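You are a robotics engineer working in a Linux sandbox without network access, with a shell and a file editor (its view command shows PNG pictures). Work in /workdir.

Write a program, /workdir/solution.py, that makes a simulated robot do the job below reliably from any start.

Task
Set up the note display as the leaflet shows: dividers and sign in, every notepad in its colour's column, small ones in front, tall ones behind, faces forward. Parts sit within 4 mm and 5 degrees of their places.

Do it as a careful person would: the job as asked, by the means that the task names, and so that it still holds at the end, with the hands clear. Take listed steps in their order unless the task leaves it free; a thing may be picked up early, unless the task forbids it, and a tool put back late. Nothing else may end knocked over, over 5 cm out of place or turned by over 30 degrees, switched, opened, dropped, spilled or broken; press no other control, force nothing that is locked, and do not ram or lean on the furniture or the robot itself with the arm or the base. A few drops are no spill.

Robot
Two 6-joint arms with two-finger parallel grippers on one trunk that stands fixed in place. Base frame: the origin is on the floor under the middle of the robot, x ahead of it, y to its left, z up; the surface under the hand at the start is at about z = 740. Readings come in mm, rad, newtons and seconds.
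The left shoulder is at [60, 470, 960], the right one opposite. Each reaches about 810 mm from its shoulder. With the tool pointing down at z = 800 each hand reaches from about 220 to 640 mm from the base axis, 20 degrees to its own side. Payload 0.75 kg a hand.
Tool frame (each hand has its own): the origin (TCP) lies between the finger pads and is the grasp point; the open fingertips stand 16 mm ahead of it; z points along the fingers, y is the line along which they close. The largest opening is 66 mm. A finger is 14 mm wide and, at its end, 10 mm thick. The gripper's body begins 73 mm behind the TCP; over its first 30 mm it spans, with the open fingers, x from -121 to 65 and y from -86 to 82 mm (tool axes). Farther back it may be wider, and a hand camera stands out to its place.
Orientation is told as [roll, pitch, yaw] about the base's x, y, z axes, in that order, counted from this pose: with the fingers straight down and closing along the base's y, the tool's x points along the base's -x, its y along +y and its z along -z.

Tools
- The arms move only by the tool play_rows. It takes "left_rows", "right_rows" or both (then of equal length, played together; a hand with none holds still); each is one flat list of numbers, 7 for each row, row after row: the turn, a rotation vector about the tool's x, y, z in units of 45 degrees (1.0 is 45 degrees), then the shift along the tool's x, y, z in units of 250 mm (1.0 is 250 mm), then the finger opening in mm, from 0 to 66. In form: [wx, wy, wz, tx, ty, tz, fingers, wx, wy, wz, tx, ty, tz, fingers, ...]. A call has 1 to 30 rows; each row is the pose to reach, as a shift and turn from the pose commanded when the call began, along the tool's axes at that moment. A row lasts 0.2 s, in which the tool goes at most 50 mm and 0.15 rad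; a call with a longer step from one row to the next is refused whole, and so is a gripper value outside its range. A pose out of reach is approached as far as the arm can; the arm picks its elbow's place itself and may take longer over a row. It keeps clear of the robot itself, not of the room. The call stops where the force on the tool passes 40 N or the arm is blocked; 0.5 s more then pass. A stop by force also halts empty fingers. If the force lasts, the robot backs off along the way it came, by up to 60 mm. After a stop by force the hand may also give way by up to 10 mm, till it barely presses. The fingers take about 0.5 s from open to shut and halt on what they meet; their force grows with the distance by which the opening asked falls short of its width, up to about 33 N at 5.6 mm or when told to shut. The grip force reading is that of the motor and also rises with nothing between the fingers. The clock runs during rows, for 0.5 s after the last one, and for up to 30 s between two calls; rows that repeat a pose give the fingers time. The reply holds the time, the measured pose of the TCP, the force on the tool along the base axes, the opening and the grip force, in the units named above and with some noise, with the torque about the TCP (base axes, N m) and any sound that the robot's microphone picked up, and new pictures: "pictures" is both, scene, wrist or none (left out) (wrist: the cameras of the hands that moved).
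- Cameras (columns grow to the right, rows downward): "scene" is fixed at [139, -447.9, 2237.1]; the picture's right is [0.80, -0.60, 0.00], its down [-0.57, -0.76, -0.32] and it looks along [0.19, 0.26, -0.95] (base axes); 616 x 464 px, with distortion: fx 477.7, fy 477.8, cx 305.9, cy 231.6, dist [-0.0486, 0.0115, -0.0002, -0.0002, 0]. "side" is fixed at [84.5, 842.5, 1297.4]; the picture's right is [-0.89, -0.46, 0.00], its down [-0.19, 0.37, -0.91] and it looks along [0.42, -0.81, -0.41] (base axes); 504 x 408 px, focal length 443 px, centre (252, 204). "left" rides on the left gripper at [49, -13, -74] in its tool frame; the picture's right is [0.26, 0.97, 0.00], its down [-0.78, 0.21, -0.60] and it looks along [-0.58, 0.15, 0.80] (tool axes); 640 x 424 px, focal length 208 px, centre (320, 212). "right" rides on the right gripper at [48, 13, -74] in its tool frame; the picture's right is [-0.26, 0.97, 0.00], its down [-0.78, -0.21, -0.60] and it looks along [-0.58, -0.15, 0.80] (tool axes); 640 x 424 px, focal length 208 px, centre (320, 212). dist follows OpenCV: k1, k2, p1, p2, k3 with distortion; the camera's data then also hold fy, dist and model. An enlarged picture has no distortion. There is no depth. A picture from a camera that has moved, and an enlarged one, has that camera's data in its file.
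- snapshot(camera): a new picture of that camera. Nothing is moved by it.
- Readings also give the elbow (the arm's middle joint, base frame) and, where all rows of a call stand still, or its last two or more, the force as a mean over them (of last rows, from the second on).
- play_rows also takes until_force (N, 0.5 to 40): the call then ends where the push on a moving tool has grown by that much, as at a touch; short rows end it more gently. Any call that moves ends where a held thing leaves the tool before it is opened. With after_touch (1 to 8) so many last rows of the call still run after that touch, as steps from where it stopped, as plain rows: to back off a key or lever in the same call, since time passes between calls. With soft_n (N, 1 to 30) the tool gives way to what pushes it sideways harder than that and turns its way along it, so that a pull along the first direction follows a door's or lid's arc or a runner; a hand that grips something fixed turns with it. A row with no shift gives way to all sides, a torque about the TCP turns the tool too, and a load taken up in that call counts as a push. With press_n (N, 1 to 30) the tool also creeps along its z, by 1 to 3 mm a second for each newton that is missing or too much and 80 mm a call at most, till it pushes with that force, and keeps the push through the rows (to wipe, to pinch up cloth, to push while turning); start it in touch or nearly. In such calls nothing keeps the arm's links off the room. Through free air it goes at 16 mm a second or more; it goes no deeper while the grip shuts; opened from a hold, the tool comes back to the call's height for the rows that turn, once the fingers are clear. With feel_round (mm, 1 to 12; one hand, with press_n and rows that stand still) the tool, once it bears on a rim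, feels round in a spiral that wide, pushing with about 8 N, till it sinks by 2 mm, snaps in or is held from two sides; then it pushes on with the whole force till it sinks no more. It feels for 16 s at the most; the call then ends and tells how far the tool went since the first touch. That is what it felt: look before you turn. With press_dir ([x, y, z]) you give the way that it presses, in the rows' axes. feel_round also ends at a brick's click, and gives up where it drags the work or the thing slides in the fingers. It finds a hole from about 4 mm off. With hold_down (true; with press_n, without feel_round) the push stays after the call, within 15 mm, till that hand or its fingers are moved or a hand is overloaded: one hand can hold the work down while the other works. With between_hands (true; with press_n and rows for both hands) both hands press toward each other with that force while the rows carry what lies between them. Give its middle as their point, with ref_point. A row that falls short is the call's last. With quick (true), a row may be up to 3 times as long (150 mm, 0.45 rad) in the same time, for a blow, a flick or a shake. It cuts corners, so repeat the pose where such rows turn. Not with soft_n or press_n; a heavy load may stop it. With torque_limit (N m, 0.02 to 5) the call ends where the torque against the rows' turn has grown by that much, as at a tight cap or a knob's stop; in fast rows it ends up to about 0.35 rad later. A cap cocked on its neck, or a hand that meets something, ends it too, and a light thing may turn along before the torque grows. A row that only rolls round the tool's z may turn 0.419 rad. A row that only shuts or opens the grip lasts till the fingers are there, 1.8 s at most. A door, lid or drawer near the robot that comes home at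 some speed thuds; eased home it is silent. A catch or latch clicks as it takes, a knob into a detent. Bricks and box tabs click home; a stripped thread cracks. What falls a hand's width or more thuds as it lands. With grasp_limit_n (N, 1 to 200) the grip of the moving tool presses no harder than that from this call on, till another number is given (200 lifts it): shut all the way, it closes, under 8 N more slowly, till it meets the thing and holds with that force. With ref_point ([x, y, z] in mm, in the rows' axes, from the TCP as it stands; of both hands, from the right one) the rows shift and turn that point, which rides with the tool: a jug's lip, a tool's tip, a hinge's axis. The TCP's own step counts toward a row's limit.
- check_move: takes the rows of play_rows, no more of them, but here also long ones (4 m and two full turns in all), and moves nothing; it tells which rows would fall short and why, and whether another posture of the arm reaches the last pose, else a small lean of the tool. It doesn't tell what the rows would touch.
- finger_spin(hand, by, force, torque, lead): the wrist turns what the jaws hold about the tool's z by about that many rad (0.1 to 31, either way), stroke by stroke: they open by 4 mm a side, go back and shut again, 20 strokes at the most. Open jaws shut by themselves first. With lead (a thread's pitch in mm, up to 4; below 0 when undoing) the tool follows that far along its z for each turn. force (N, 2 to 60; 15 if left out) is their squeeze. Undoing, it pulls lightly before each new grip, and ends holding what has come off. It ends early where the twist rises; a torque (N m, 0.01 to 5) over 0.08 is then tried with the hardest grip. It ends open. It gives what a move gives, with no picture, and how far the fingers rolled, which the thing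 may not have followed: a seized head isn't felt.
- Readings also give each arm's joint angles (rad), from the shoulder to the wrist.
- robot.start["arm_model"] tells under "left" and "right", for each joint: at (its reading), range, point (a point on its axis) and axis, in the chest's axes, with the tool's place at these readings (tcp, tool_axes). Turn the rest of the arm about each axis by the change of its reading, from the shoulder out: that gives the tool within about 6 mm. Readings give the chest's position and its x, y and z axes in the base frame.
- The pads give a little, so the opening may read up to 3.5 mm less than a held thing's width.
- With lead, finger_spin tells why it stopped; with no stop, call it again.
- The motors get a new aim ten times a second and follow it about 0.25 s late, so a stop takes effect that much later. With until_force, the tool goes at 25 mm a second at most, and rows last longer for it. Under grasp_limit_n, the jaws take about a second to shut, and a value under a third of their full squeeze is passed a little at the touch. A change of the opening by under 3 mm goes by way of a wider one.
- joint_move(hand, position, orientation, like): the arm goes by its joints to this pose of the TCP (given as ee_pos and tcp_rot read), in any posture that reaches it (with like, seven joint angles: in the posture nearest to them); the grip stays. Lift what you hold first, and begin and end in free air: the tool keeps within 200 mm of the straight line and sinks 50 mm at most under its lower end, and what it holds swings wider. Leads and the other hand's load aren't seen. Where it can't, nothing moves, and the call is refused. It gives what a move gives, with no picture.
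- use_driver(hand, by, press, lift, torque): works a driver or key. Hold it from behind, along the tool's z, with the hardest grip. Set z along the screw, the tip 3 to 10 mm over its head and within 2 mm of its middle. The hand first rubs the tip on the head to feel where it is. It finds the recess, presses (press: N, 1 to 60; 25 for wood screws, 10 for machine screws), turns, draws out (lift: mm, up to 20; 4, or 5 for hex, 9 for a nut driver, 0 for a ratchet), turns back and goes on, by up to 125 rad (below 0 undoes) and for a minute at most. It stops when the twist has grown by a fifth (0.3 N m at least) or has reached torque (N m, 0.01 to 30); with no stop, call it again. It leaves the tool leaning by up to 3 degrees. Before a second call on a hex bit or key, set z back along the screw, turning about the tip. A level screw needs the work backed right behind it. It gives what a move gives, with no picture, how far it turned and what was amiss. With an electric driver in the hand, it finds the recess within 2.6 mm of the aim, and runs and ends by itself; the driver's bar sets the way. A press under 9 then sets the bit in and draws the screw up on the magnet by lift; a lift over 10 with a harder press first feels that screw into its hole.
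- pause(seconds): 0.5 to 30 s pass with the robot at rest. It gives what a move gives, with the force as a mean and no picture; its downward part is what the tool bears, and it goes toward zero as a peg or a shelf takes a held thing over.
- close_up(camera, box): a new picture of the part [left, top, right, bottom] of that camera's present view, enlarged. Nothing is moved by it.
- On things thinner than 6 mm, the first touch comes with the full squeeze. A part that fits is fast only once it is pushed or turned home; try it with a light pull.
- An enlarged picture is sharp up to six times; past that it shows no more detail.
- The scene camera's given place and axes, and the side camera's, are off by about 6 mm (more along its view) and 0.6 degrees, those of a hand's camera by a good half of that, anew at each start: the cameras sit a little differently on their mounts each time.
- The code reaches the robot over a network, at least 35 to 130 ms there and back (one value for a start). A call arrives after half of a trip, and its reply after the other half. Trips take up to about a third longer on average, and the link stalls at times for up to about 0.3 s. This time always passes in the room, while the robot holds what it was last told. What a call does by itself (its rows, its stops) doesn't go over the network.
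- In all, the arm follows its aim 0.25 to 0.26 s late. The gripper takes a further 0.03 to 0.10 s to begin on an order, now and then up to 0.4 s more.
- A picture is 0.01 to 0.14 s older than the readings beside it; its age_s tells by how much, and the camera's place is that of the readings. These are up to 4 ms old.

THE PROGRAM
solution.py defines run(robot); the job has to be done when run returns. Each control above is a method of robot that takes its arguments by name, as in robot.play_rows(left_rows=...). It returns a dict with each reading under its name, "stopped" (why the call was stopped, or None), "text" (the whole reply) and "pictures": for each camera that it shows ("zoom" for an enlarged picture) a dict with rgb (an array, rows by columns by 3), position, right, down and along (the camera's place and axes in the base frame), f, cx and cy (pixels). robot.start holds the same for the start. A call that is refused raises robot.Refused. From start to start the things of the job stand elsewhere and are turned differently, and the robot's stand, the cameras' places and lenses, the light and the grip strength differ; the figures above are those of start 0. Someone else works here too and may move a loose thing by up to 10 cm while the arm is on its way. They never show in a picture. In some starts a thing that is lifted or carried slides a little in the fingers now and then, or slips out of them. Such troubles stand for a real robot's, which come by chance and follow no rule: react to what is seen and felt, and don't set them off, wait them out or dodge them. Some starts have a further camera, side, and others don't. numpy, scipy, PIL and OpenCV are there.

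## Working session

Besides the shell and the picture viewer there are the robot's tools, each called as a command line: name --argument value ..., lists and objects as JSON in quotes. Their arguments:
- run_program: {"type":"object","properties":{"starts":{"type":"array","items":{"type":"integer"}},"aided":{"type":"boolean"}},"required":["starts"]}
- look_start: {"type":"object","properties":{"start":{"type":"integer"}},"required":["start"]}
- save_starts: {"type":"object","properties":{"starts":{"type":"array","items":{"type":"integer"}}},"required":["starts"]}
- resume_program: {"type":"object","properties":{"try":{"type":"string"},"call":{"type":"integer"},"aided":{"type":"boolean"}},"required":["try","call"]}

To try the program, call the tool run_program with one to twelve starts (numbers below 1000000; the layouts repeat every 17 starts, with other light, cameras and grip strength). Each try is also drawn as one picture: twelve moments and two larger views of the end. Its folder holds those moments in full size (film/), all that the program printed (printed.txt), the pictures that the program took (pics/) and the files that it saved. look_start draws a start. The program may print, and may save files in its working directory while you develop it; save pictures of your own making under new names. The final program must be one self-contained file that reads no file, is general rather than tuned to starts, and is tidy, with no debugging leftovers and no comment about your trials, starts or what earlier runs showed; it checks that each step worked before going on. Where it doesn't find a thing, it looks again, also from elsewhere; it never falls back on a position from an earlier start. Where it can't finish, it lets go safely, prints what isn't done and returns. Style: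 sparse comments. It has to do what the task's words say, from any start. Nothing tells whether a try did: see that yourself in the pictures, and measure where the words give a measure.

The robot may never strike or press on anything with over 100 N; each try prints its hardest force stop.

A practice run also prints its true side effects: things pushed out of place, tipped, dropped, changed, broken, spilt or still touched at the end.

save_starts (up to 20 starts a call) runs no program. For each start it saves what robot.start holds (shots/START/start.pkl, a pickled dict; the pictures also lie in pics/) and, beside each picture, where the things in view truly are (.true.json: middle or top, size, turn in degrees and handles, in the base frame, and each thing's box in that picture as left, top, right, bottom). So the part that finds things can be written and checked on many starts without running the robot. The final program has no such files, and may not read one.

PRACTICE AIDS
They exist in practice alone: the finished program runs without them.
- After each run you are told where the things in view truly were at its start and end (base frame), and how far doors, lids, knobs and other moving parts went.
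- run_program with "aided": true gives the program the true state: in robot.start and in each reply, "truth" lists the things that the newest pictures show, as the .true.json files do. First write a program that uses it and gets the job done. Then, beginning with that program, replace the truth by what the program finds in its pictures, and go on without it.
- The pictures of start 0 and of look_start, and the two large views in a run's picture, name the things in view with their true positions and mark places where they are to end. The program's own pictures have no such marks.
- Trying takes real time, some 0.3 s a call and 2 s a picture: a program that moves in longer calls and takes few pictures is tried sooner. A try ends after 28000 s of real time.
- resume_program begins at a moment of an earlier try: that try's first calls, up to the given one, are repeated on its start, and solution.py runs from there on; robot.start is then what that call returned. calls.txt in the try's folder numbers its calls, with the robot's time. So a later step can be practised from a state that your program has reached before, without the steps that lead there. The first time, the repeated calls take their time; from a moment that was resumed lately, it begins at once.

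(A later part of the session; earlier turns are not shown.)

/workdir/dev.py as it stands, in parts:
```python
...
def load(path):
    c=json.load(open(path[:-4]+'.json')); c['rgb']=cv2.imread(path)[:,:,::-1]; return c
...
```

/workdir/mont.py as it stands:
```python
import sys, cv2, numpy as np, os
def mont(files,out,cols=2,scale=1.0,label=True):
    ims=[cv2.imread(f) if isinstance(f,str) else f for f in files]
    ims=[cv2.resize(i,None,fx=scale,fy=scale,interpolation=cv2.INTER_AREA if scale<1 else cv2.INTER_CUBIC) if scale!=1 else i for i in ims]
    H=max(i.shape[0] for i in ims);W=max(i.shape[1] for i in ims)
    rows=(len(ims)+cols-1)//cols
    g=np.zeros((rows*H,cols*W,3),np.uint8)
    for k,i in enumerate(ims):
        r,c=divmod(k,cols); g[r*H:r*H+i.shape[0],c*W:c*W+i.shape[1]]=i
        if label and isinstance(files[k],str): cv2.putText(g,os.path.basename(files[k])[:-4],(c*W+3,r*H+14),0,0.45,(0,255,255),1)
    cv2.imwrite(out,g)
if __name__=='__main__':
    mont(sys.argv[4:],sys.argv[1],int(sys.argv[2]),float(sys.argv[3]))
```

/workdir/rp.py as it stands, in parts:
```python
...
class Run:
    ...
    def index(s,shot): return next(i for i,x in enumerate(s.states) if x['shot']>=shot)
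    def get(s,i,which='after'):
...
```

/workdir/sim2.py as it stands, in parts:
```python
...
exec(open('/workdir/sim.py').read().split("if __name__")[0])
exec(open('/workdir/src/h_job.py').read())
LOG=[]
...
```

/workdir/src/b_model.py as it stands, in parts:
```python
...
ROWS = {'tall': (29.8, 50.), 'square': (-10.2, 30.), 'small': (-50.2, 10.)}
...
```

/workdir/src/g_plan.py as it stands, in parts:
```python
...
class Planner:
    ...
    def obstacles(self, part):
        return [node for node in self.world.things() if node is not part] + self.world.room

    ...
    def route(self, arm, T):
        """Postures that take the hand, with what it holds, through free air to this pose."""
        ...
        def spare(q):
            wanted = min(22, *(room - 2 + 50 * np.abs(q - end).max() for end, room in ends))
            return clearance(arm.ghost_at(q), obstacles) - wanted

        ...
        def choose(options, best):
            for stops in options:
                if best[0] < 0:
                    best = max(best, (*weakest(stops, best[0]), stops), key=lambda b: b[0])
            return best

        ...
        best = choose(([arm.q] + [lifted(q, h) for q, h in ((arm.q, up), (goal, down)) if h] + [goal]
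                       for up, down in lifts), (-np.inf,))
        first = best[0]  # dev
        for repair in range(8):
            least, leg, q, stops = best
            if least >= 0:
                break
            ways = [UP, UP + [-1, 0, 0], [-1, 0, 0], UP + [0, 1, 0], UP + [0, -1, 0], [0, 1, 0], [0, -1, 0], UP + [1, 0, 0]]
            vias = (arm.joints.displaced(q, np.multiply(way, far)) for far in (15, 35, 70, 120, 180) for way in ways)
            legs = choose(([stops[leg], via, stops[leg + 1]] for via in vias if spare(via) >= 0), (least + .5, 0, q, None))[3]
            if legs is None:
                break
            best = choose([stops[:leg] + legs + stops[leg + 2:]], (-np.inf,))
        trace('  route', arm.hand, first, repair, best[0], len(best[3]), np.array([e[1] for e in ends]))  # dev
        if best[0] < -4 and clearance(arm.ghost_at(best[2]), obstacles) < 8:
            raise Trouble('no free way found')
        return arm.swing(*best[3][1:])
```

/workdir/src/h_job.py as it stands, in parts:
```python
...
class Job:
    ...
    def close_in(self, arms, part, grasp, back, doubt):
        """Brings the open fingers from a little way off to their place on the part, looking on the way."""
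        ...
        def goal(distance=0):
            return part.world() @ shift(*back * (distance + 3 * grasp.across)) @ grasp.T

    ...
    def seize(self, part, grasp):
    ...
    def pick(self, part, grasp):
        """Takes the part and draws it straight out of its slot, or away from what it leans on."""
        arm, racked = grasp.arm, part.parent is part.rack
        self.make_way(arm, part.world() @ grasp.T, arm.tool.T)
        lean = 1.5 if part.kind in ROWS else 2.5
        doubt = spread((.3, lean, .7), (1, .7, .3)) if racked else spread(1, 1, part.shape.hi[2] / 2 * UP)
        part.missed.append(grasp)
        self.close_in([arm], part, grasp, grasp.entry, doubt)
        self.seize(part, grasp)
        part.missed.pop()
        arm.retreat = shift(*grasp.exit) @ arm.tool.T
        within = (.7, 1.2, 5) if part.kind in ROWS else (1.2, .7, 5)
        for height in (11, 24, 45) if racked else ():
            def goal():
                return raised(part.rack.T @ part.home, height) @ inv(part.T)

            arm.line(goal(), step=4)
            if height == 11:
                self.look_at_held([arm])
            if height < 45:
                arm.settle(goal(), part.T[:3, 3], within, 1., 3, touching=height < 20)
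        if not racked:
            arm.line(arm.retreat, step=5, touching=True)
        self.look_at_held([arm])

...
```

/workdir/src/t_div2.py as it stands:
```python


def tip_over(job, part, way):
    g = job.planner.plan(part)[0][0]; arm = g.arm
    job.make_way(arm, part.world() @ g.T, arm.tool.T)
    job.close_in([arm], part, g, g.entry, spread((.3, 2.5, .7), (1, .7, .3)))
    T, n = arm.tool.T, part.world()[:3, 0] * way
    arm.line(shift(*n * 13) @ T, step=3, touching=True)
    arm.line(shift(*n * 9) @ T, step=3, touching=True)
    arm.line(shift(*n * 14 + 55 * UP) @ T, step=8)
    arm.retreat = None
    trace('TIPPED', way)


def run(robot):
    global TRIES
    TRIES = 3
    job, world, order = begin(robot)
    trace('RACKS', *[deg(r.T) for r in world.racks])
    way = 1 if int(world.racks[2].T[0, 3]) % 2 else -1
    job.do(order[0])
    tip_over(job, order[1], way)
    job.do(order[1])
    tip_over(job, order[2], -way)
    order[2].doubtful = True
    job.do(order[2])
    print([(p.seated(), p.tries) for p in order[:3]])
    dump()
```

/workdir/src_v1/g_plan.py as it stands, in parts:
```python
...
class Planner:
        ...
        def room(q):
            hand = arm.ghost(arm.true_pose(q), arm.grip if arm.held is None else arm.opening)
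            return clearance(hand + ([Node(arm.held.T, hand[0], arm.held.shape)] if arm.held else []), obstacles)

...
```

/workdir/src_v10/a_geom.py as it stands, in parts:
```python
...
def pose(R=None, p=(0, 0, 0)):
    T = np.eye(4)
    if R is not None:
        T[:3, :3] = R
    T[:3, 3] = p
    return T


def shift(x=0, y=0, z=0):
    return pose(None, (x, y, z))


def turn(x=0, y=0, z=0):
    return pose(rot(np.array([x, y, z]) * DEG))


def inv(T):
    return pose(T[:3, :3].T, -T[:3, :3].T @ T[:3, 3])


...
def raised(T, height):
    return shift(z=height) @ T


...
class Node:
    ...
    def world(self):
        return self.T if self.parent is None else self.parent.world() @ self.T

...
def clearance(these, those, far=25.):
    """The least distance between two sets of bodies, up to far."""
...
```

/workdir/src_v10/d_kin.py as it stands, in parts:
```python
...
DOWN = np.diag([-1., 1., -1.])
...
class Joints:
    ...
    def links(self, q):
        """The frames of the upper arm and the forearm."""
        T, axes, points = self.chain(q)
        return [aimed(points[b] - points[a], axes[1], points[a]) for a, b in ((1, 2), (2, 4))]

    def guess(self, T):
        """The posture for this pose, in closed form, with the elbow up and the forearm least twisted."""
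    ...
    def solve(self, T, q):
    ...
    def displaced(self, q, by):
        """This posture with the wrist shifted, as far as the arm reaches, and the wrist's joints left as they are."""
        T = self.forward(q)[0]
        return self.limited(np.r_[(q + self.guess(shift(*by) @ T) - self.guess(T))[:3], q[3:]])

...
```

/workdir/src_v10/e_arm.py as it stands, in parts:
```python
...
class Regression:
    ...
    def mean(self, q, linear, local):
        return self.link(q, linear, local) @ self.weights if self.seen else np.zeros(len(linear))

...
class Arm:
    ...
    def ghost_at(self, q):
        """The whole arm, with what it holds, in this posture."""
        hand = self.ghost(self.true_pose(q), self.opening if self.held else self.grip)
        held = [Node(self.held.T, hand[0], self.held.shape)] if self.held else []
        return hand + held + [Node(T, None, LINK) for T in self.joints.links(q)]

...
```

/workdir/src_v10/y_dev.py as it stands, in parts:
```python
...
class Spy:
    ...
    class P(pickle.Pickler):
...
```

```bash
cd /workdir; for s in 850021 73; do echo == $s; awk '/^RACKS/{p=1} p' runs/051_start$s/trace.txt | awk '/^PLAN|^SEEK|^TROUBLE|^TIPPED|^rack/{p=1} /^INHAND/{print; p=0} p' | grep -vE "route|arrived|review|settled [0-3]" | cut -c1-185; done
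```

```text
== 850021
PLAN divider 1.12 |r tilt 40 lean 0 roll -1 th 4.8 at [0, 8, 77] [0.0, 1.5]
  clear 30
  look right 0.76 [-1.8, 3.5, 0.4, 13.5, 2.2, -3.4] [((0.81), [-0.0, -0.1, 0.2, 0.2, 0.1, -0.0], 'T[1.3, -0.2, -0.0]')] 9
  look right 0.72 [-0.2, -0.0, -0.0, -0.4, -0.1, 0.9] [((0.7), [-0.0, 0.1, -0.0, 0.1, 0.1, -0.0], 'T[1.0, -0.7, -0.0]')] 10
  entered [0.4, 0.1, -0.1, 0.4, -1.1, -3.7]
CLOSED divider 3.9 31.1 [-0.1, -0.8, 0.4, 1.0, 0.7, 0.3]
  look right 0.72 [-0.1, 0.1, -0.3, -1.4, -0.5, -0.2] [((0.57), [-0.0, -1.7, -0.7, 3.6, -0.1, 0.4], 'T[0.7, 0.2, 0.9]')] 11
  look right 0.72 [0.1, -0.0, -0.2, -1.0, 0.6, 0.1] [((0.65), [0.0, -1.7, -0.6, 3.8, -0.0, 0.5], 'T[-0.0, 0.4, 0.4]')] 12
  post left 1.35 [471.3, -5.1, 833.6] [378.1, 194.6, 968.0]
  look left 0.76 [-2.6, 0.6, 1.5, 8.8, 2.3, -6.2] [] 13
  look right 0.8 [-0.0, -0.0, 0.2, 1.6, 1.3, 2.3] [((0.83), [0.3, 0.5, -0.4, 0.3, 2.4, -1.3], 'T[-0.8, -0.2, -0.2]')] 14
  look left 0.78 [0.1, 0.3, -0.2, -0.2, 0.6, 0.6] [((0.76), [0.3, 0.5, -0.4, 0.3, 2.4, -1.3], 'T[-0.8, -0.2, -0.2]')] 15
INHAND 31.7 [-1.5, -0.5, 0.1, 1.9, 2.1, -1.6]
PLAN divider 0.96 |r tilt 30 lean 0 roll -1 th 4.8 at [0, 8, 77] [0.0, 1.5]
  clear 30
  look right 0.77 [0.0, 0.1, -0.0, -0.6, 0.1, -1.0] [((0.8), [-0.0, 0.1, -0.1, 0.2, -0.0, -0.1], 'T[0.8, 0.2, -0.1]')] 32
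  entered [0.1, -0.0, 0.0, -0.8, -0.0, -1.8]
TIPPED 1
PLAN divider 1.09 |r tilt 30 lean 0 roll -1 th 4.8 at [0, 8, 77] [0.0, 1.5]
  clear 30
  wider right [(0.65), (0.65), (0.65)]
  look right 0.7 [0.1, 0.0, 0.1, 0.1, 0.3, -0.3] [((0.8), [-0.0, 6.2, 0.2, -1.1, 0.5, 0.1], 'T[1.0, 0.3, -0.4]')] 33
  look right 0.67 [-0.0, 0.1, -0.1, -0.4, -0.3, -0.8] [((0.78), [-0.0, -0.2, 0.3, 0.3, 0.0, -0.0], 'T[0.9, 0.2, -0.4]')] 34
  entered [-0.2, -0.0, -0.1, -1.4, -0.8, -1.5]
CLOSED divider 4.4 31.1 [-0.3, -0.4, -0.1, -1.2, 1.5, 0.2]
  look right 0.79 [0.1, -0.0, 0.1, -0.0, 0.8, -0.2] [((0.6), [-0.0, -0.0, 0.8, 0.9, -0.1, 1.1], 'T[-1.3, 1.4, 1.2]')] 35
  look right 0.8 [0.0, 0.0, 0.0, -0.1, 0.7, 0.2] [((0.64), [0.1, -0.6, -0.6, 1.2, 0.2, -0.2], 'T[-0.8, 1.0, 1.1]')] 36
  post left 1.47 [471.6, -93.2, 833.6] [378.4, 106.5, 968.0]
  look left 0.75 [-0.0, -0.1, 0.3, -3.5, 0.2, -0.8] [] 37
  look right 0.79 [-0.0, -0.1, 0.2, -0.4, 0.4, 0.1] [((0.86), [-0.2, -0.7, -1.0, 2.1, 1.9, -0.9], 'T[0.2, 0.3, 0.1]')] 38
  look left 0.76 [-0.0, 0.0, -0.1, 0.3, 0.1, 0.6] [((0.76), [-0.2, -0.7, -1.0, 2.1, 1.9, -0.9], 'T[0.2, 0.3, 0.1]')] 39
INHAND 30.8 [-1.5, -0.5, 0.0, 0.7, 2.1, -0.9]
PLAN divider 0.71 |r tilt 15 lean 0 roll -1 th 4.8 at [0, 8, 77] [0.0, 1.5]
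  clear 30
  look right 0.81 [-0.0, 0.2, 0.1, -0.9, 0.3, -1.3] [((0.8), [-0.1, 0.0, 0.1, -0.1, 0.1, -0.0], 'T[1.1, 0.4, -0.0]')] 52
  entered [-0.2, -0.1, -0.0, -0.6, -0.2, -1.3]
TIPPED -1
rack 0.62 [0.0, 0.0, 0.0, 0.0, 0.0, 0.0]
SEEK divider [498.1, -546.0, 804.3] [498.3, -545.9, 746.0] [(3000, [498.0, -546.0, 804.0]), (1479, [512.0, -548.0, 761.0]), (300, [498.0, -546.0, 740.0]), (300, [498.0, -546.0, 740.0]),
  post left inf [497.9, -546.1, 804.3] None
  post left inf [497.9, -546.1, 804.3] None
  post right 21.09 [497.9, -546.1, 804.3] [396.6, -498.9, 917.7]
  wider right [(0.59), (0.74)]
  look right 0.74 [-0.4, -0.2, 0.1, 2.6, 2.7, -0.8] [] 53
  look right 0.7 [-0.1, -0.1, 0.0, 0.4, -0.4, 0.3] [] 54
  post right 22.63 [497.9, -546.1, 804.3] [371.5, -365.6, 938.8]
  look right 0.76 [-0.6, -0.0, 0.2, 1.5, 4.5, -0.4] [] 55
  look right 0.73 [0.1, -0.0, 0.0, 0.1, 0.2, -0.2] [] 56
    rated 382 0.78 0.55 -0.0 [-1.8, -3.1, -65.5, 500.6, -546.0, 745.5]
    rated 383 0.78 0.55 -0.0 [-1.9, -3.1, -65.5, 500.6, -546.1, 745.6]
    rated 378 0.79 0.55 -0.0 [-1.9, -3.2, -65.5, 500.8, -546.2, 745.6]
    rated 461 0.26 0.38 -0.16 [1.3, 2.8, 114.8, 498.5, -545.3, 760.5]
    rated 430 0.28 0.43 -0.15 [-60.1, -86.1, 90.0, 559.4, -512.8, 827.9]
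  locate divider 1.23 [-1.9, -3.2, -65.5, 500.8, -546.2, 745.6] [57, 58, 59]
FOUND divider 1.23 rack [-1.9, -3.2, -65.5, 500.8, -546.2, 745.6] T[2.9, 0.3, -0.5]
PLAN divider 0.63 |r tilt 15 lean 0 roll -1 th 4.8 at [0, 8, 77] [0.0, 1.5]
  clear 30
  look right 0.82 [-0.1, -0.0, 0.1, 0.0, 0.0, 0.4] [((0.82), [-0.0, 0.2, 0.0, -0.7, 0.2, 0.0], 'T[3.0, 0.9, -0.5]')] 60
  entered [-0.0, -0.1, -0.2, 0.6, -1.8, -1.7]
CLOSED divider 4.6 30.9 [-0.6, -0.4, 0.3, 0.4, 0.5, 0.0]
  wider right [(0.48), (0.66), (0.65)]
  look right 0.73 [0.5, 1.2, -0.8, -5.4, 4.3, 1.4] [((0.77), [0.1, 0.3, 0.7, 0.4, 0.1, -0.0], 'T[4.6, 9.1, 6.3]')] 61
  wider right [(0.5), (0.5), (0.49)]
  look right 0.57 [-0.4, -0.3, 0.2, 1.9, 1.1, 0.1] [((0.81), [0.1, -2.0, -1.3, 3.7, 0.2, -0.9], 'T[1.1, 3.5, 4.7]')] 62
TROUBLE no free way found [(0.0, 65.6), (31.0, 4.6)] [498.0, -550.2, 788.7] call 263
  post left 1.23 [364.6, -15.2, 1027.8] [200.1, 44.7, 1141.0]
  look left 0.76 [-0.2, 1.1, -0.1, -3.4, -0.3, -0.8] [] 63
  look right 0.79 [0.1, 0.1, 0.1, 2.5, 0.1, -2.3] [((0.59), [0.4, 0.1, 0.4, 0.6, 0.8, -4.1], 'T[-0.7, -0.4, 2.1]')] 64
  look left 0.78 [-0.2, -0.5, 0.0, 3.4, -1.6, -0.5] [((0.75), [0.4, 0.1, 0.4, 0.6, 0.8, -4.1], 'T[-0.7, -0.4, 2.1]')] 65
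PLAN divider 0.3 |r tilt 15 lean -2 roll -1 th 4.9 at [-3, 7, 82] [0.0, 1.5]
TROUBLE no free way found [(0.1, 65.6), (31.0, 4.6)] [367.2, 8.4, 971.7] call 272
  post left 1.2 [366.3, -8.9, 1027.8] [260.0, 65.6, 1119.9]
  look left 0.76 [-0.3, 0.1, 0.0, -0.2, -0.2, -0.8] [] 66
  look right 0.78 [-0.1, -0.0, -0.0, 0.9, -1.4, -0.0] [((0.79), [-0.0, -0.1, -0.0, 0.1, -0.8, -0.2], 'T[-0.6, -0.8, 1.1]')] 67
  look left 0.78 [0.1, -0.2, 0.1, 0.3, -1.8, 0.4] [((0.8), [-0.0, -0.1, -0.0, 0.1, -0.8, -0.2], 'T[-0.6, -0.8, 1.1]')] 68
PLAN divider 0.3 |r tilt 15 lean -2 roll -1 th 4.9 at [-3, 8, 82] [0.0, 1.5]
TROUBLE no free way found [(0.0, 65.6), (31.4, 4.6)] [369.5, 27.8, 981.9] call 280
LAID divider 79.77 [-4.5, -31.6, -1.0, 374.1, -103.5, 747.8]
clock 304.4 cpu 51.93 call 285
== 73
PLAN divider 1.13 |r tilt 25 lean 0 roll -1 th 4.8 at [0, 8, 77] [0.0, 1.5]
  clear 30
  look right 0.76 [0.9, 2.7, -0.4, 9.2, -1.6, 1.3] [((0.76), [0.0, 0.2, 0.2, -0.4, 0.1, 0.1], 'T[0.0, -0.4, 0.1]')] 9
  look right 0.75 [0.0, -0.0, 0.0, -0.0, 0.1, 0.3] [((0.74), [0.0, -0.0, 0.0, 0.1, -0.0, 0.0], 'T[-0.1, -0.3, 0.1]')] 10
  entered [-0.0, 0.4, 0.0, -1.1, 0.3, -2.6]
CLOSED divider 4.2 32.9 [0.1, -0.3, -0.0, -0.6, -0.1, -0.2]
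  look right 0.78 [0.0, 0.2, 0.0, -0.4, 0.6, -0.4] [((0.69), [-0.0, -0.2, 0.1, 0.2, -0.0, 0.0], 'T[-0.3, 0.3, 0.5]')] 11
  look right 0.79 [0.0, -0.0, -0.1, -0.5, 0.1, -0.4] [((0.75), [-0.0, 0.2, 0.0, -0.3, -0.1, 0.0], 'T[0.4, -0.3, -0.0]')] 12
  post left 1.36 [428.0, -52.5, 833.6] [334.9, 147.3, 968.0]
  look left 0.79 [-1.0, 2.3, 0.3, 7.2, 1.4, 1.0] [] 13
  look right 0.8 [0.3, 0.0, 0.1, -0.2, -1.3, 2.4] [((0.76), [-0.1, 0.1, -0.2, -0.0, -0.3, -0.4], 'T[0.3, 0.5, 0.1]')] 14
  look left 0.79 [-0.1, 0.2, -0.0, -0.1, -0.7, 0.9] [((0.79), [-0.1, 0.1, -0.2, -0.0, -0.3, -0.4], 'T[0.3, 0.5, 0.1]')] 15
INHAND 32.7 [0.0, -0.5, -0.1, -0.9, 0.1, -0.5]
PLAN divider 1.35 |r tilt 25 lean 0 roll -1 th 4.8 at [0, 8, 77] [0.0, 1.5]
  clear 30
  look right 0.78 [0.1, -0.2, -0.1, -0.9, 0.0, 0.4] [((0.76), [0.0, 0.2, 0.1, -0.0, -0.1, 0.0], 'T[-0.2, 0.4, 0.0]')] 28
  entered [0.1, -0.1, 0.2, -1.2, -0.3, -1.3]
TIPPED 1
PLAN divider 1.45 |r tilt 25 lean 0 roll -1 th 4.8 at [0, 8, 77] [0.0, 1.5]
  clear 30
  wider right [(0.61), (0.62), (0.62)]
  look right 0.63 [-0.0, 0.1, -0.1, -0.8, 0.4, -0.3] [((0.69), [0.0, 6.0, 0.0, -1.0, 0.4, 0.1], 'T[0.1, 0.2, -0.2]')] 29
  wider right [(0.57), (0.57), (0.57)]
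  look right 0.58 [0.2, 0.5, 0.1, -0.2, 0.8, 0.2] [((0.72), [0.0, -0.3, 0.0, 0.3, -0.0, 0.0], 'T[0.2, 0.5, -0.2]')] 30
  entered [0.2, -0.1, -0.3, -0.3, -0.2, -2.3]
CLOSED divider 4.4 32.8 [-0.0, -0.2, 0.1, 0.3, -0.2, 1.1]
  wider right [(0.65), (0.66), (0.66)]
  look right 0.68 [-0.2, 0.0, -0.1, -0.8, -0.2, -0.2] [((0.66), [-0.0, -0.1, -0.0, 0.0, -0.0, -0.2], 'T[-0.5, 0.2, 0.0]')] 31
  wider right [(0.65), (0.65), (0.65)]
  look right 0.66 [-0.1, -0.0, 0.1, -0.2, 0.1, 0.1] [((0.72), [-0.0, 0.1, 0.0, -0.1, -0.0, -0.0], 'T[0.3, -0.0, 0.2]')] 32
  post left 1.53 [428.0, -140.6, 833.6] [346.2, 35.0, 1004.3]
  look left 0.77 [-0.2, 0.3, 0.1, -0.5, 1.8, -0.8] [] 33
  look right 0.8 [0.1, 0.0, 0.1, 0.1, -0.8, 0.6] [((0.74), [-0.3, 0.1, -0.0, -0.1, 0.5, -0.3], 'T[0.3, -0.2, 0.4]')] 34
  look left 0.79 [0.1, -0.4, -0.0, -1.6, -0.5, 0.3] [((0.79), [-0.3, 0.1, -0.0, -0.1, 0.5, -0.3], 'T[0.3, -0.2, 0.4]')] 35
INHAND 33.2 [0.1, -0.6, -0.1, 1.1, 0.0, 0.3]
PLAN divider 0.63 |r tilt 15 lean 0 roll -1 th 4.8 at [0, 8, 77] [0.0, 1.5]
  clear 30
  look right 0.77 [-0.1, 0.1, 0.1, 0.3, -0.4, -1.5] [((0.74), [-0.0, 3.3, 0.1, -0.3, 0.4, 0.1], 'T[-1.2, 0.1, -0.0]')] 48
  look right 0.74 [-0.0, 0.2, -0.0, -0.1, -0.2, -0.7] [((0.75), [0.0, -0.2, 0.0, 0.2, -0.1, 0.0], 'T[-1.3, 0.1, 0.0]')] 49
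  entered [-0.2, 0.0, 0.2, -1.5, 0.3, -2.2]
TIPPED -1
rack 0.67 [0.0, 0.0, 0.0, 0.0, 0.0, 0.0]
SEEK divider [438.0, -596.4, 804.4] [438.8, -593.3, 746.1] [(5896, [444.0, -619.0, 745.0]), (5879, [444.0, -619.0, 745.0]), (2996, [438.0, -593.0, 804.0]), (300, [438.0, -596.0, 740.0])
  post left inf [444.4, -619.4, 745.4] None
  post left inf [444.4, -619.4, 745.4] None
  post right 21.29 [444.4, -619.4, 745.4] [330.4, -566.2, 911.7]
  look right 0.67 [0.0, 0.1, 0.1, 1.2, 0.3, -0.7] [] 50
  wider right [(0.62), (0.62), (0.62)]
  look right 0.62 [0.0, -0.0, 0.1, 0.2, -0.1, 0.4] [] 51
  post right 23.5 [444.4, -619.4, 745.4] [305.1, -420.4, 950.4]
  look right 0.77 [0.1, 0.3, 0.3, 2.2, 2.0, -3.2] [] 52
  look right 0.74 [-0.1, -0.1, 0.0, 0.3, -0.2, 0.1] [] 53
    rated 382 0.8 0.67 -0.01 [-2.7, -2.2, -99.2, 437.8, -592.7, 746.4]
  locate divider 1.36 [-2.7, -2.2, -99.2, 437.8, -592.7, 746.4] [54, 55, 56]
FOUND divider 1.36 rack [-2.7, -2.2, -99.2, 437.8, -592.7, 746.4] T[-2.3, 0.9, 0.3]
PLAN divider 0.63 |r tilt 15 lean 0 roll -1 th 4.8 at [0, 8, 77] [0.0, 1.5]
  clear 30
  look right 0.74 [-0.2, -0.0, 0.2, 1.1, -0.6, 0.2] [((0.79), [-0.0, 0.4, 0.1, 0.4, 0.2, 0.1], 'T[-2.0, 0.2, 0.4]')] 57
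  entered [0.0, -0.0, -0.0, -0.9, -0.3, -2.9]
CLOSED divider 4.1 32.7 [0.0, 0.2, -0.2, 1.1, -1.0, 0.2]
  look right 0.8 [0.2, -0.2, -0.1, -0.4, 0.4, -0.7] [((0.75), [0.0, -0.0, 0.1, -0.1, 0.1, -0.0], 'T[-1.2, 1.0, 1.6]')] 58
  look right 0.82 [-0.0, 0.0, -0.1, -0.6, -0.1, -0.2] [((0.79), [0.0, -0.0, -0.1, 0.0, 0.1, -0.1], 'T[-1.1, 0.1, 0.6]')] 59
  post left 1.55 [428.0, -228.7, 833.6] [315.5, -94.6, 946.9]
  look left 0.79 [-0.6, 0.1, -0.1, -0.8, 1.6, 1.5] [] 60
  look right 0.79 [0.0, 0.0, -0.0, 0.2, -0.1, 0.5] [((0.79), [-0.3, 0.1, -0.1, 0.0, 1.4, -0.6], 'T[-0.3, -0.5, -0.2]')] 61
  look left 0.8 [0.1, 0.0, -0.0, -0.5, 0.3, 0.4] [((0.82), [-0.3, 0.1, -0.1, 0.0, 1.4, -0.6], 'T[-0.3, -0.5, -0.2]')] 62
INHAND 33.1 [0.0, -0.0, -0.1, 2.7, 0.0, -1.0]
```

```bash
cd /workdir; awk '/^FOUND/{p=1} p' runs/051_start850021/trace.txt | cut -c1-185; python3 mont.py v/a.png 2 .7 runs/051_start850021/ov/06[0-3].jpg
```

```text
FOUND divider 1.23 rack [-1.9, -3.2, -65.5, 500.8, -546.2, 745.6] T[2.9, 0.3, -0.5]
PLAN divider 0.63 |r tilt 15 lean 0 roll -1 th 4.8 at [0, 8, 77] [0.0, 1.5]
  route right -2.44 0 -2.44 3 [25.0, 19.6]
  arrived right [-0.2, 0.3, -0.1, -0.7, 0.7, 1.6] [-0.2, 0.3, 1.8, 0.2, 0.8, -0.7]
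  clear 30
  look right 0.82 [-0.1, -0.0, 0.1, 0.0, 0.0, 0.4] [((0.82), [-0.0, 0.2, 0.0, -0.7, 0.2, 0.0], 'T[3.0, 0.9, -0.5]')] 60
  settled 0 [0.3, -0.0, 0.2, -2.4, -0.2, 0.8]
  entered [-0.0, -0.1, -0.2, 0.6, -1.8, -1.7]
  settled 1 [-0.5, 0.2, -0.4, 0.2, -0.1, -0.1]
CLOSED divider 4.6 30.9 [-0.6, -0.4, 0.3, 0.4, 0.5, 0.0]
  wider right [(0.48), (0.66), (0.65)]
  look right 0.73 [0.5, 1.2, -0.8, -5.4, 4.3, 1.4] [((0.77), [0.1, 0.3, 0.7, 0.4, 0.1, -0.0], 'T[4.6, 9.1, 6.3]')] 61
  settled 3 [-0.4, -0.3, -0.1, 0.5, 2.0, -1.7]
  settled 2 [-0.0, -0.4, -0.0, 0.8, 0.0, -1.9]
  wider right [(0.5), (0.5), (0.49)]
  look right 0.57 [-0.4, -0.3, 0.2, 1.9, 1.1, 0.1] [((0.81), [0.1, -2.0, -1.3, 3.7, 0.2, -0.9], 'T[1.1, 3.5, 4.7]')] 62
  route right -12.95 0 -12.95 4 [5.2, 6.0]
TROUBLE no free way found [(0.0, 65.6), (31.0, 4.6)] [498.0, -550.2, 788.7] call 263
  route left 3.0 0 3.0 2 [25.0, 25.0]
  arrived left [0.4, 0.3, 0.2, 1.7, -3.2, 1.7] [0.5, -0.4, 2.0, 0.4, 1.3, -0.8]
  route right -6.57 1 -3.82 5 [5.2, 25.0]
  arrived right [-0.2, -0.1, -0.6, -3.3, -0.1, 1.5] [0.8, 0.3, 1.3, 0.6, 1.0, -1.0]
  post left 1.23 [364.6, -15.2, 1027.8] [200.1, 44.7, 1141.0]
  route left 3.0 0 3.0 2 [25.0, 25.0]
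  arrived left [-0.0, 0.0, -0.2, 0.6, -0.1, 0.2] [1.6, 0.0, 1.5, -0.9, 1.3, 1.4]
  look left 0.76 [-0.2, 1.1, -0.1, -3.4, -0.3, -0.8] [] 63
  look right 0.79 [0.1, 0.1, 0.1, 2.5, 0.1, -2.3] [((0.59), [0.4, 0.1, 0.4, 0.6, 0.8, -4.1], 'T[-0.7, -0.4, 2.1]')] 64
  look left 0.78 [-0.2, -0.5, 0.0, 3.4, -1.6, -0.5] [((0.75), [0.4, 0.1, 0.4, 0.6, 0.8, -4.1], 'T[-0.7, -0.4, 2.1]')] 65
PLAN divider 0.3 |r tilt 15 lean -2 roll -1 th 4.9 at [-3, 7, 82] [0.0, 1.5]
  route left 3.0 0 3.0 2 [25.0, 25.0]
  arrived left [0.0, -0.2, 0.1, 0.2, -0.2, 0.3] [0.5, -0.4, 2.0, 0.4, 1.3, -0.8]
  route right -4.01 0 -4.01 3 [25.0, 6.0]
TROUBLE no free way found [(0.1, 65.6), (31.0, 4.6)] [367.2, 8.4, 971.7] call 272
  route right 3.0 0 3.0 2 [25.0, 25.0]
  arrived right [0.2, 0.2, -0.2, 0.7, -0.8, -0.8] [0.7, 0.2, 1.6, 1.0, 0.8, -1.4]
  post left 1.2 [366.3, -8.9, 1027.8] [260.0, 65.6, 1119.9]
  route left 3.0 0 3.0 2 [25.0, 25.0]
  arrived left [-0.2, -0.0, -0.2, -0.3, 0.1, -0.4] [1.3, -0.1, 1.8, -0.8, 0.9, 1.1]
  look left 0.76 [-0.3, 0.1, 0.0, -0.2, -0.2, -0.8] [] 66
  look right 0.78 [-0.1, -0.0, -0.0, 0.9, -1.4, -0.0] [((0.79), [-0.0, -0.1, -0.0, 0.1, -0.8, -0.2], 'T[-0.6, -0.8, 1.1]')] 67
  look left 0.78 [0.1, -0.2, 0.1, 0.3, -1.8, 0.4] [((0.8), [-0.0, -0.1, -0.0, 0.1, -0.8, -0.2], 'T[-0.6, -0.8, 1.1]')] 68
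PLAN divider 0.3 |r tilt 15 lean -2 roll -1 th 4.9 at [-3, 8, 82] [0.0, 1.5]
  route left 3.0 0 3.0 2 [25.0, 25.0]
  arrived left [0.1, -0.1, 0.2, -1.0, 0.4, 1.1] [0.5, -0.4, 2.0, 0.4, 1.3, -0.8]
  route right -4.01 0 -4.01 3 [25.0, 6.0]
TROUBLE no free way found [(0.0, 65.6), (31.4, 4.6)] [369.5, 27.8, 981.9] call 280
  route right 2.0 0 2.0 3 [25.0, 20.3]
  arrived right [0.1, 0.2, -0.1, 1.1, -0.5, 1.3] [1.1, 0.3, 1.9, -0.7, 0.6, 0.0]
LAID divider 79.77 [-4.5, -31.6, -1.0, 374.1, -103.5, 747.8]
clock 304.4 cpu 51.93 call 285
```

View /workdir/v/a.png

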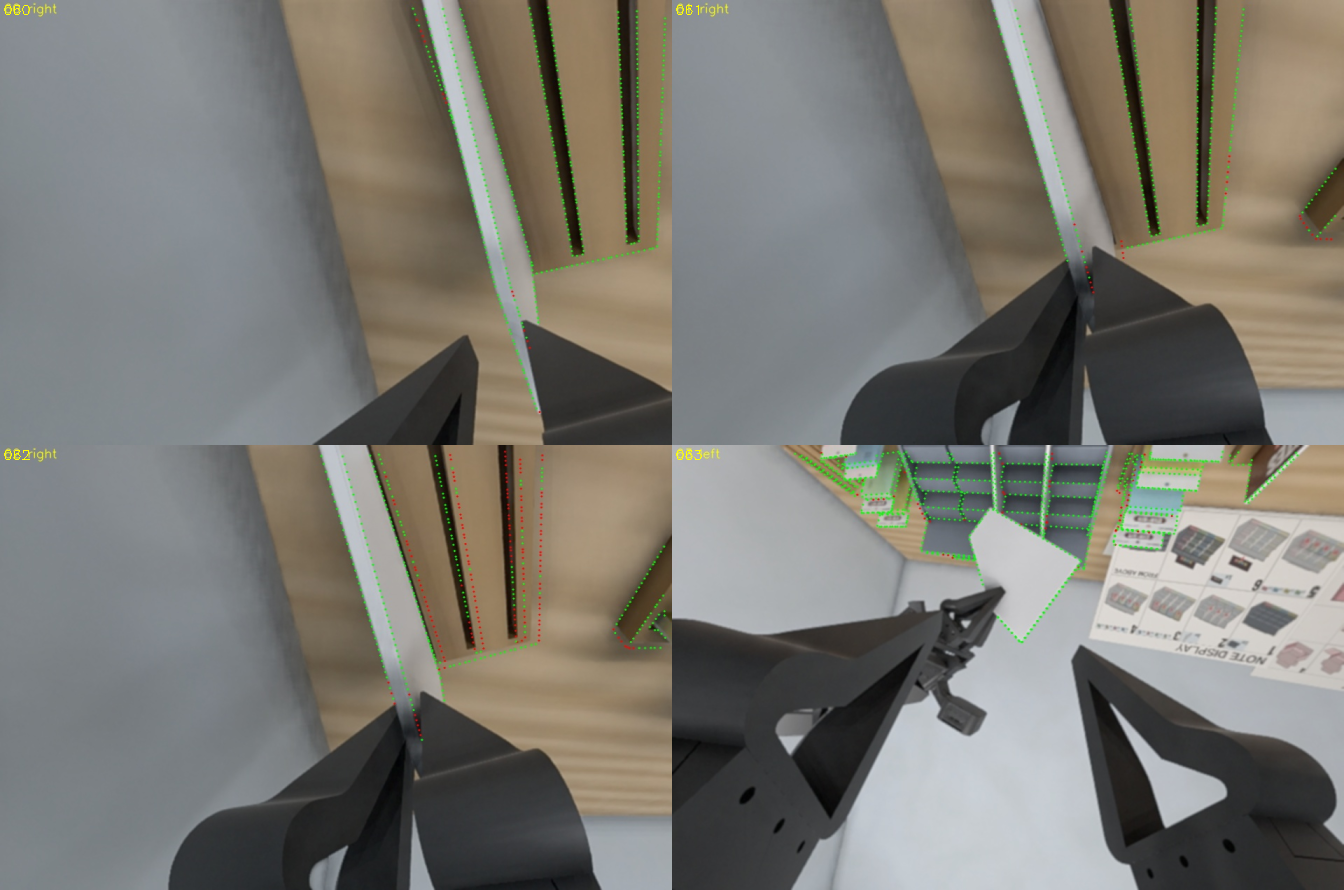

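```bash
cd /workdir; cat > rt.py <<'E'
from rp import *
import rp
r=Run('051',850021)
def setup(shot):
    w,views,free=r.get(r.index(shot))
    for a in w.arms:
        T=a.tool.T.copy(); a.q=a.joints.solve(T,a.joints.guess(T)); a.opening=4.6 if a.held else 66
        for l,M in zip(a.links,a.joints.links(a.q)): l.T=M
    a=w.left; T=shift(270, -270 * a.side, 1060) @ turn(x=25 * a.side) @ turn(z=70 * a.side) @ pose(DOWN)
    a.tool.T=T; a.q=a.joints.solve(T,a.joints.guess(T))
    for l,M in zip(a.links,a.joints.links(a.q)): l.T=M
    for n in w.room[:3]: n.parent=w.display
    return w
for shot in (62,65,68):
    w=setup(shot); arm=w.right; part=arm.held; P=Planner(w)
    G=part.goal.world(); T=shift(-2)@G@shift(z=83.4+24)@shift(y=-3)@inv(part.T)
    t=time.process_time()
    print(shot,[(getattr(n,'kind',i),round(clearance(arm.ghost_at(arm.q),[n]),1)) for i,n in enumerate(P.obstacles(part)) if clearance(arm.ghost_at(arm.q),[n])<25])
    try: P.route(arm,T)
    except Trouble as e: print(e)
    print(time.process_time()-t)
E
python3 rt.py; python3 - <<'E'
def sub(f,a,b):
    s=open(f).read(); assert s.count(a)==1,(f,a,s.count(a)); open(f,'w').write(s.replace(a,b))
sub('src/g_plan.py',"""            vias = (arm.joints.displaced(q, np.multiply(way, far)) for far in (15, 35, 70, 120, 180) for way in ways)
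            legs = choose(([stops[leg], via, stops[leg + 1]] for via in vias if spare(via) >= 0), (least + .5, 0, q, None))[3]
            if legs is None:
                break
            best = choose([stops[:leg] + legs + stops[leg + 2:]], (-np.inf,))
""","""            vias = (arm.joints.displaced(q, np.multiply(way, far)) for far in (15, 35, 70, 120, 180) for way in ways)
            vias = [via for via in vias if spare(via) >= 0]
            for a, b in ((leg, leg + 1), (max(leg - 1, 0), leg + 1), (leg, min(leg + 2, len(stops) - 1))):
                legs = choose(([stops[a], via, stops[b]] for via in vias), (least + .5, 0, q, None))[3]
                if legs is not None:
                    break
            else:
                break
            best = choose([stops[:a] + legs + stops[b + 1:]], (-np.inf,))
""")
sub('src/h_job.py',"""        self.close_in([arm], part, grasp, grasp.entry, doubt)
        self.seize(part, grasp)
""","""        self.close_in([arm], part, grasp, grasp.entry, doubt)
        slot = part.home if part.kind in ROWS else part.T
        self.seize(part, grasp)
""")
sub('src/h_job.py',"return raised(part.rack.T @ part.home, height) @ inv(part.T)","return part.rack.T @ slot @ shift(z=height) @ inv(part.T)")
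E
echo ---; python3 rt.py
```

```text
62 [(21, np.float64(5.0))]
  route right -12.9 0 -12.9 4 [5.0, 6.0]
no free way found
0.39210618500000005
65 []
  route right -4.04 0 -4.04 3 [25.0, 6.0]
no free way found
1.418399274
68 []
  route right -4.04 0 -4.04 3 [25.0, 6.0]
no free way found
1.6647992759999997
---
62 [(21, np.float64(5.0))]
  route right -12.9 2 1.61 5 [5.0, 6.0]
0.726101982
65 []
  route right -4.04 1 2.0 3 [25.0, 6.0]
2.628754067
68 []
  route right -4.04 1 2.0 3 [25.0, 6.0]
3.0111433100000005
```

```bash
cd /workdir; python3 - <<'E'
import json,glob
import numpy as np
for s in range(17):
    th={}
    for f in glob.glob(f'shots/{s}/pics/*.true.json'):
        for t in json.load(open(f))['things']: th[(t['name'],tuple(t['centre']))]=t
    th=list(th.values()); dv=[t for t in th if 'div' in t['name']]; pads=[t for t in th if 'pad' in t['name']]
    L=np.mean([t['centre'] for t in pads if t['centre'][1]>-100],0); R=np.mean([t['centre'] for t in pads if t['centre'][1]<-100],0)
    Dy=round(((L[1]+R[1])/2+90)/50)*50-90
    print(s,Dy,np.mean([t['centre'] for t in dv],0).round(),dv[0]['yaw'],'wall gap',round(min(t['centre'][1] for t in dv)-(Dy-545)))
E
./build.sh src/g_plan.py src/h_job.py src/t_base.py src/t_div2.py
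```

```text
0 -90 [ 464. -498.  805.] -89.0 wall gap 107
1 -140 [ 412. -523.  805.] -94.0 wall gap 132
2 -190 [ 352. -582.  805.] -81.0 wall gap 123
3 -90 [ 564. -514.  805.] -125.0 wall gap 97
4 -90 [ 483. -509.  805.] -63.0 wall gap 100
5 -140 [ 441. -564.  805.] -99.0 wall gap 91
6 -90 [ 597. -505.  805.] -101.0 wall gap 100
7 -90 [ 388. -479.  805.] -84.0 wall gap 126
8 -90 [ 524. -481.  805.] -86.0 wall gap 124
9 -90 [ 562. -475.  805.] -78.0 wall gap 131
10 -140 [ 355. -544.  805.] -88.0 wall gap 111
11 -90 [ 417. -502.  805.] -127.0 wall gap 109
12 -140 [ 391. -522.  805.] -94.0 wall gap 133
13 -140 [ 489. -527.  805.] -87.0 wall gap 128
14 -90 [ 534. -462.  805.] -91.0 wall gap 143
15 -90 [ 520. -483.  805.] -78.0 wall gap 123
16 -90 [ 594. -520.  805.] -128.0 wall gap 91
```

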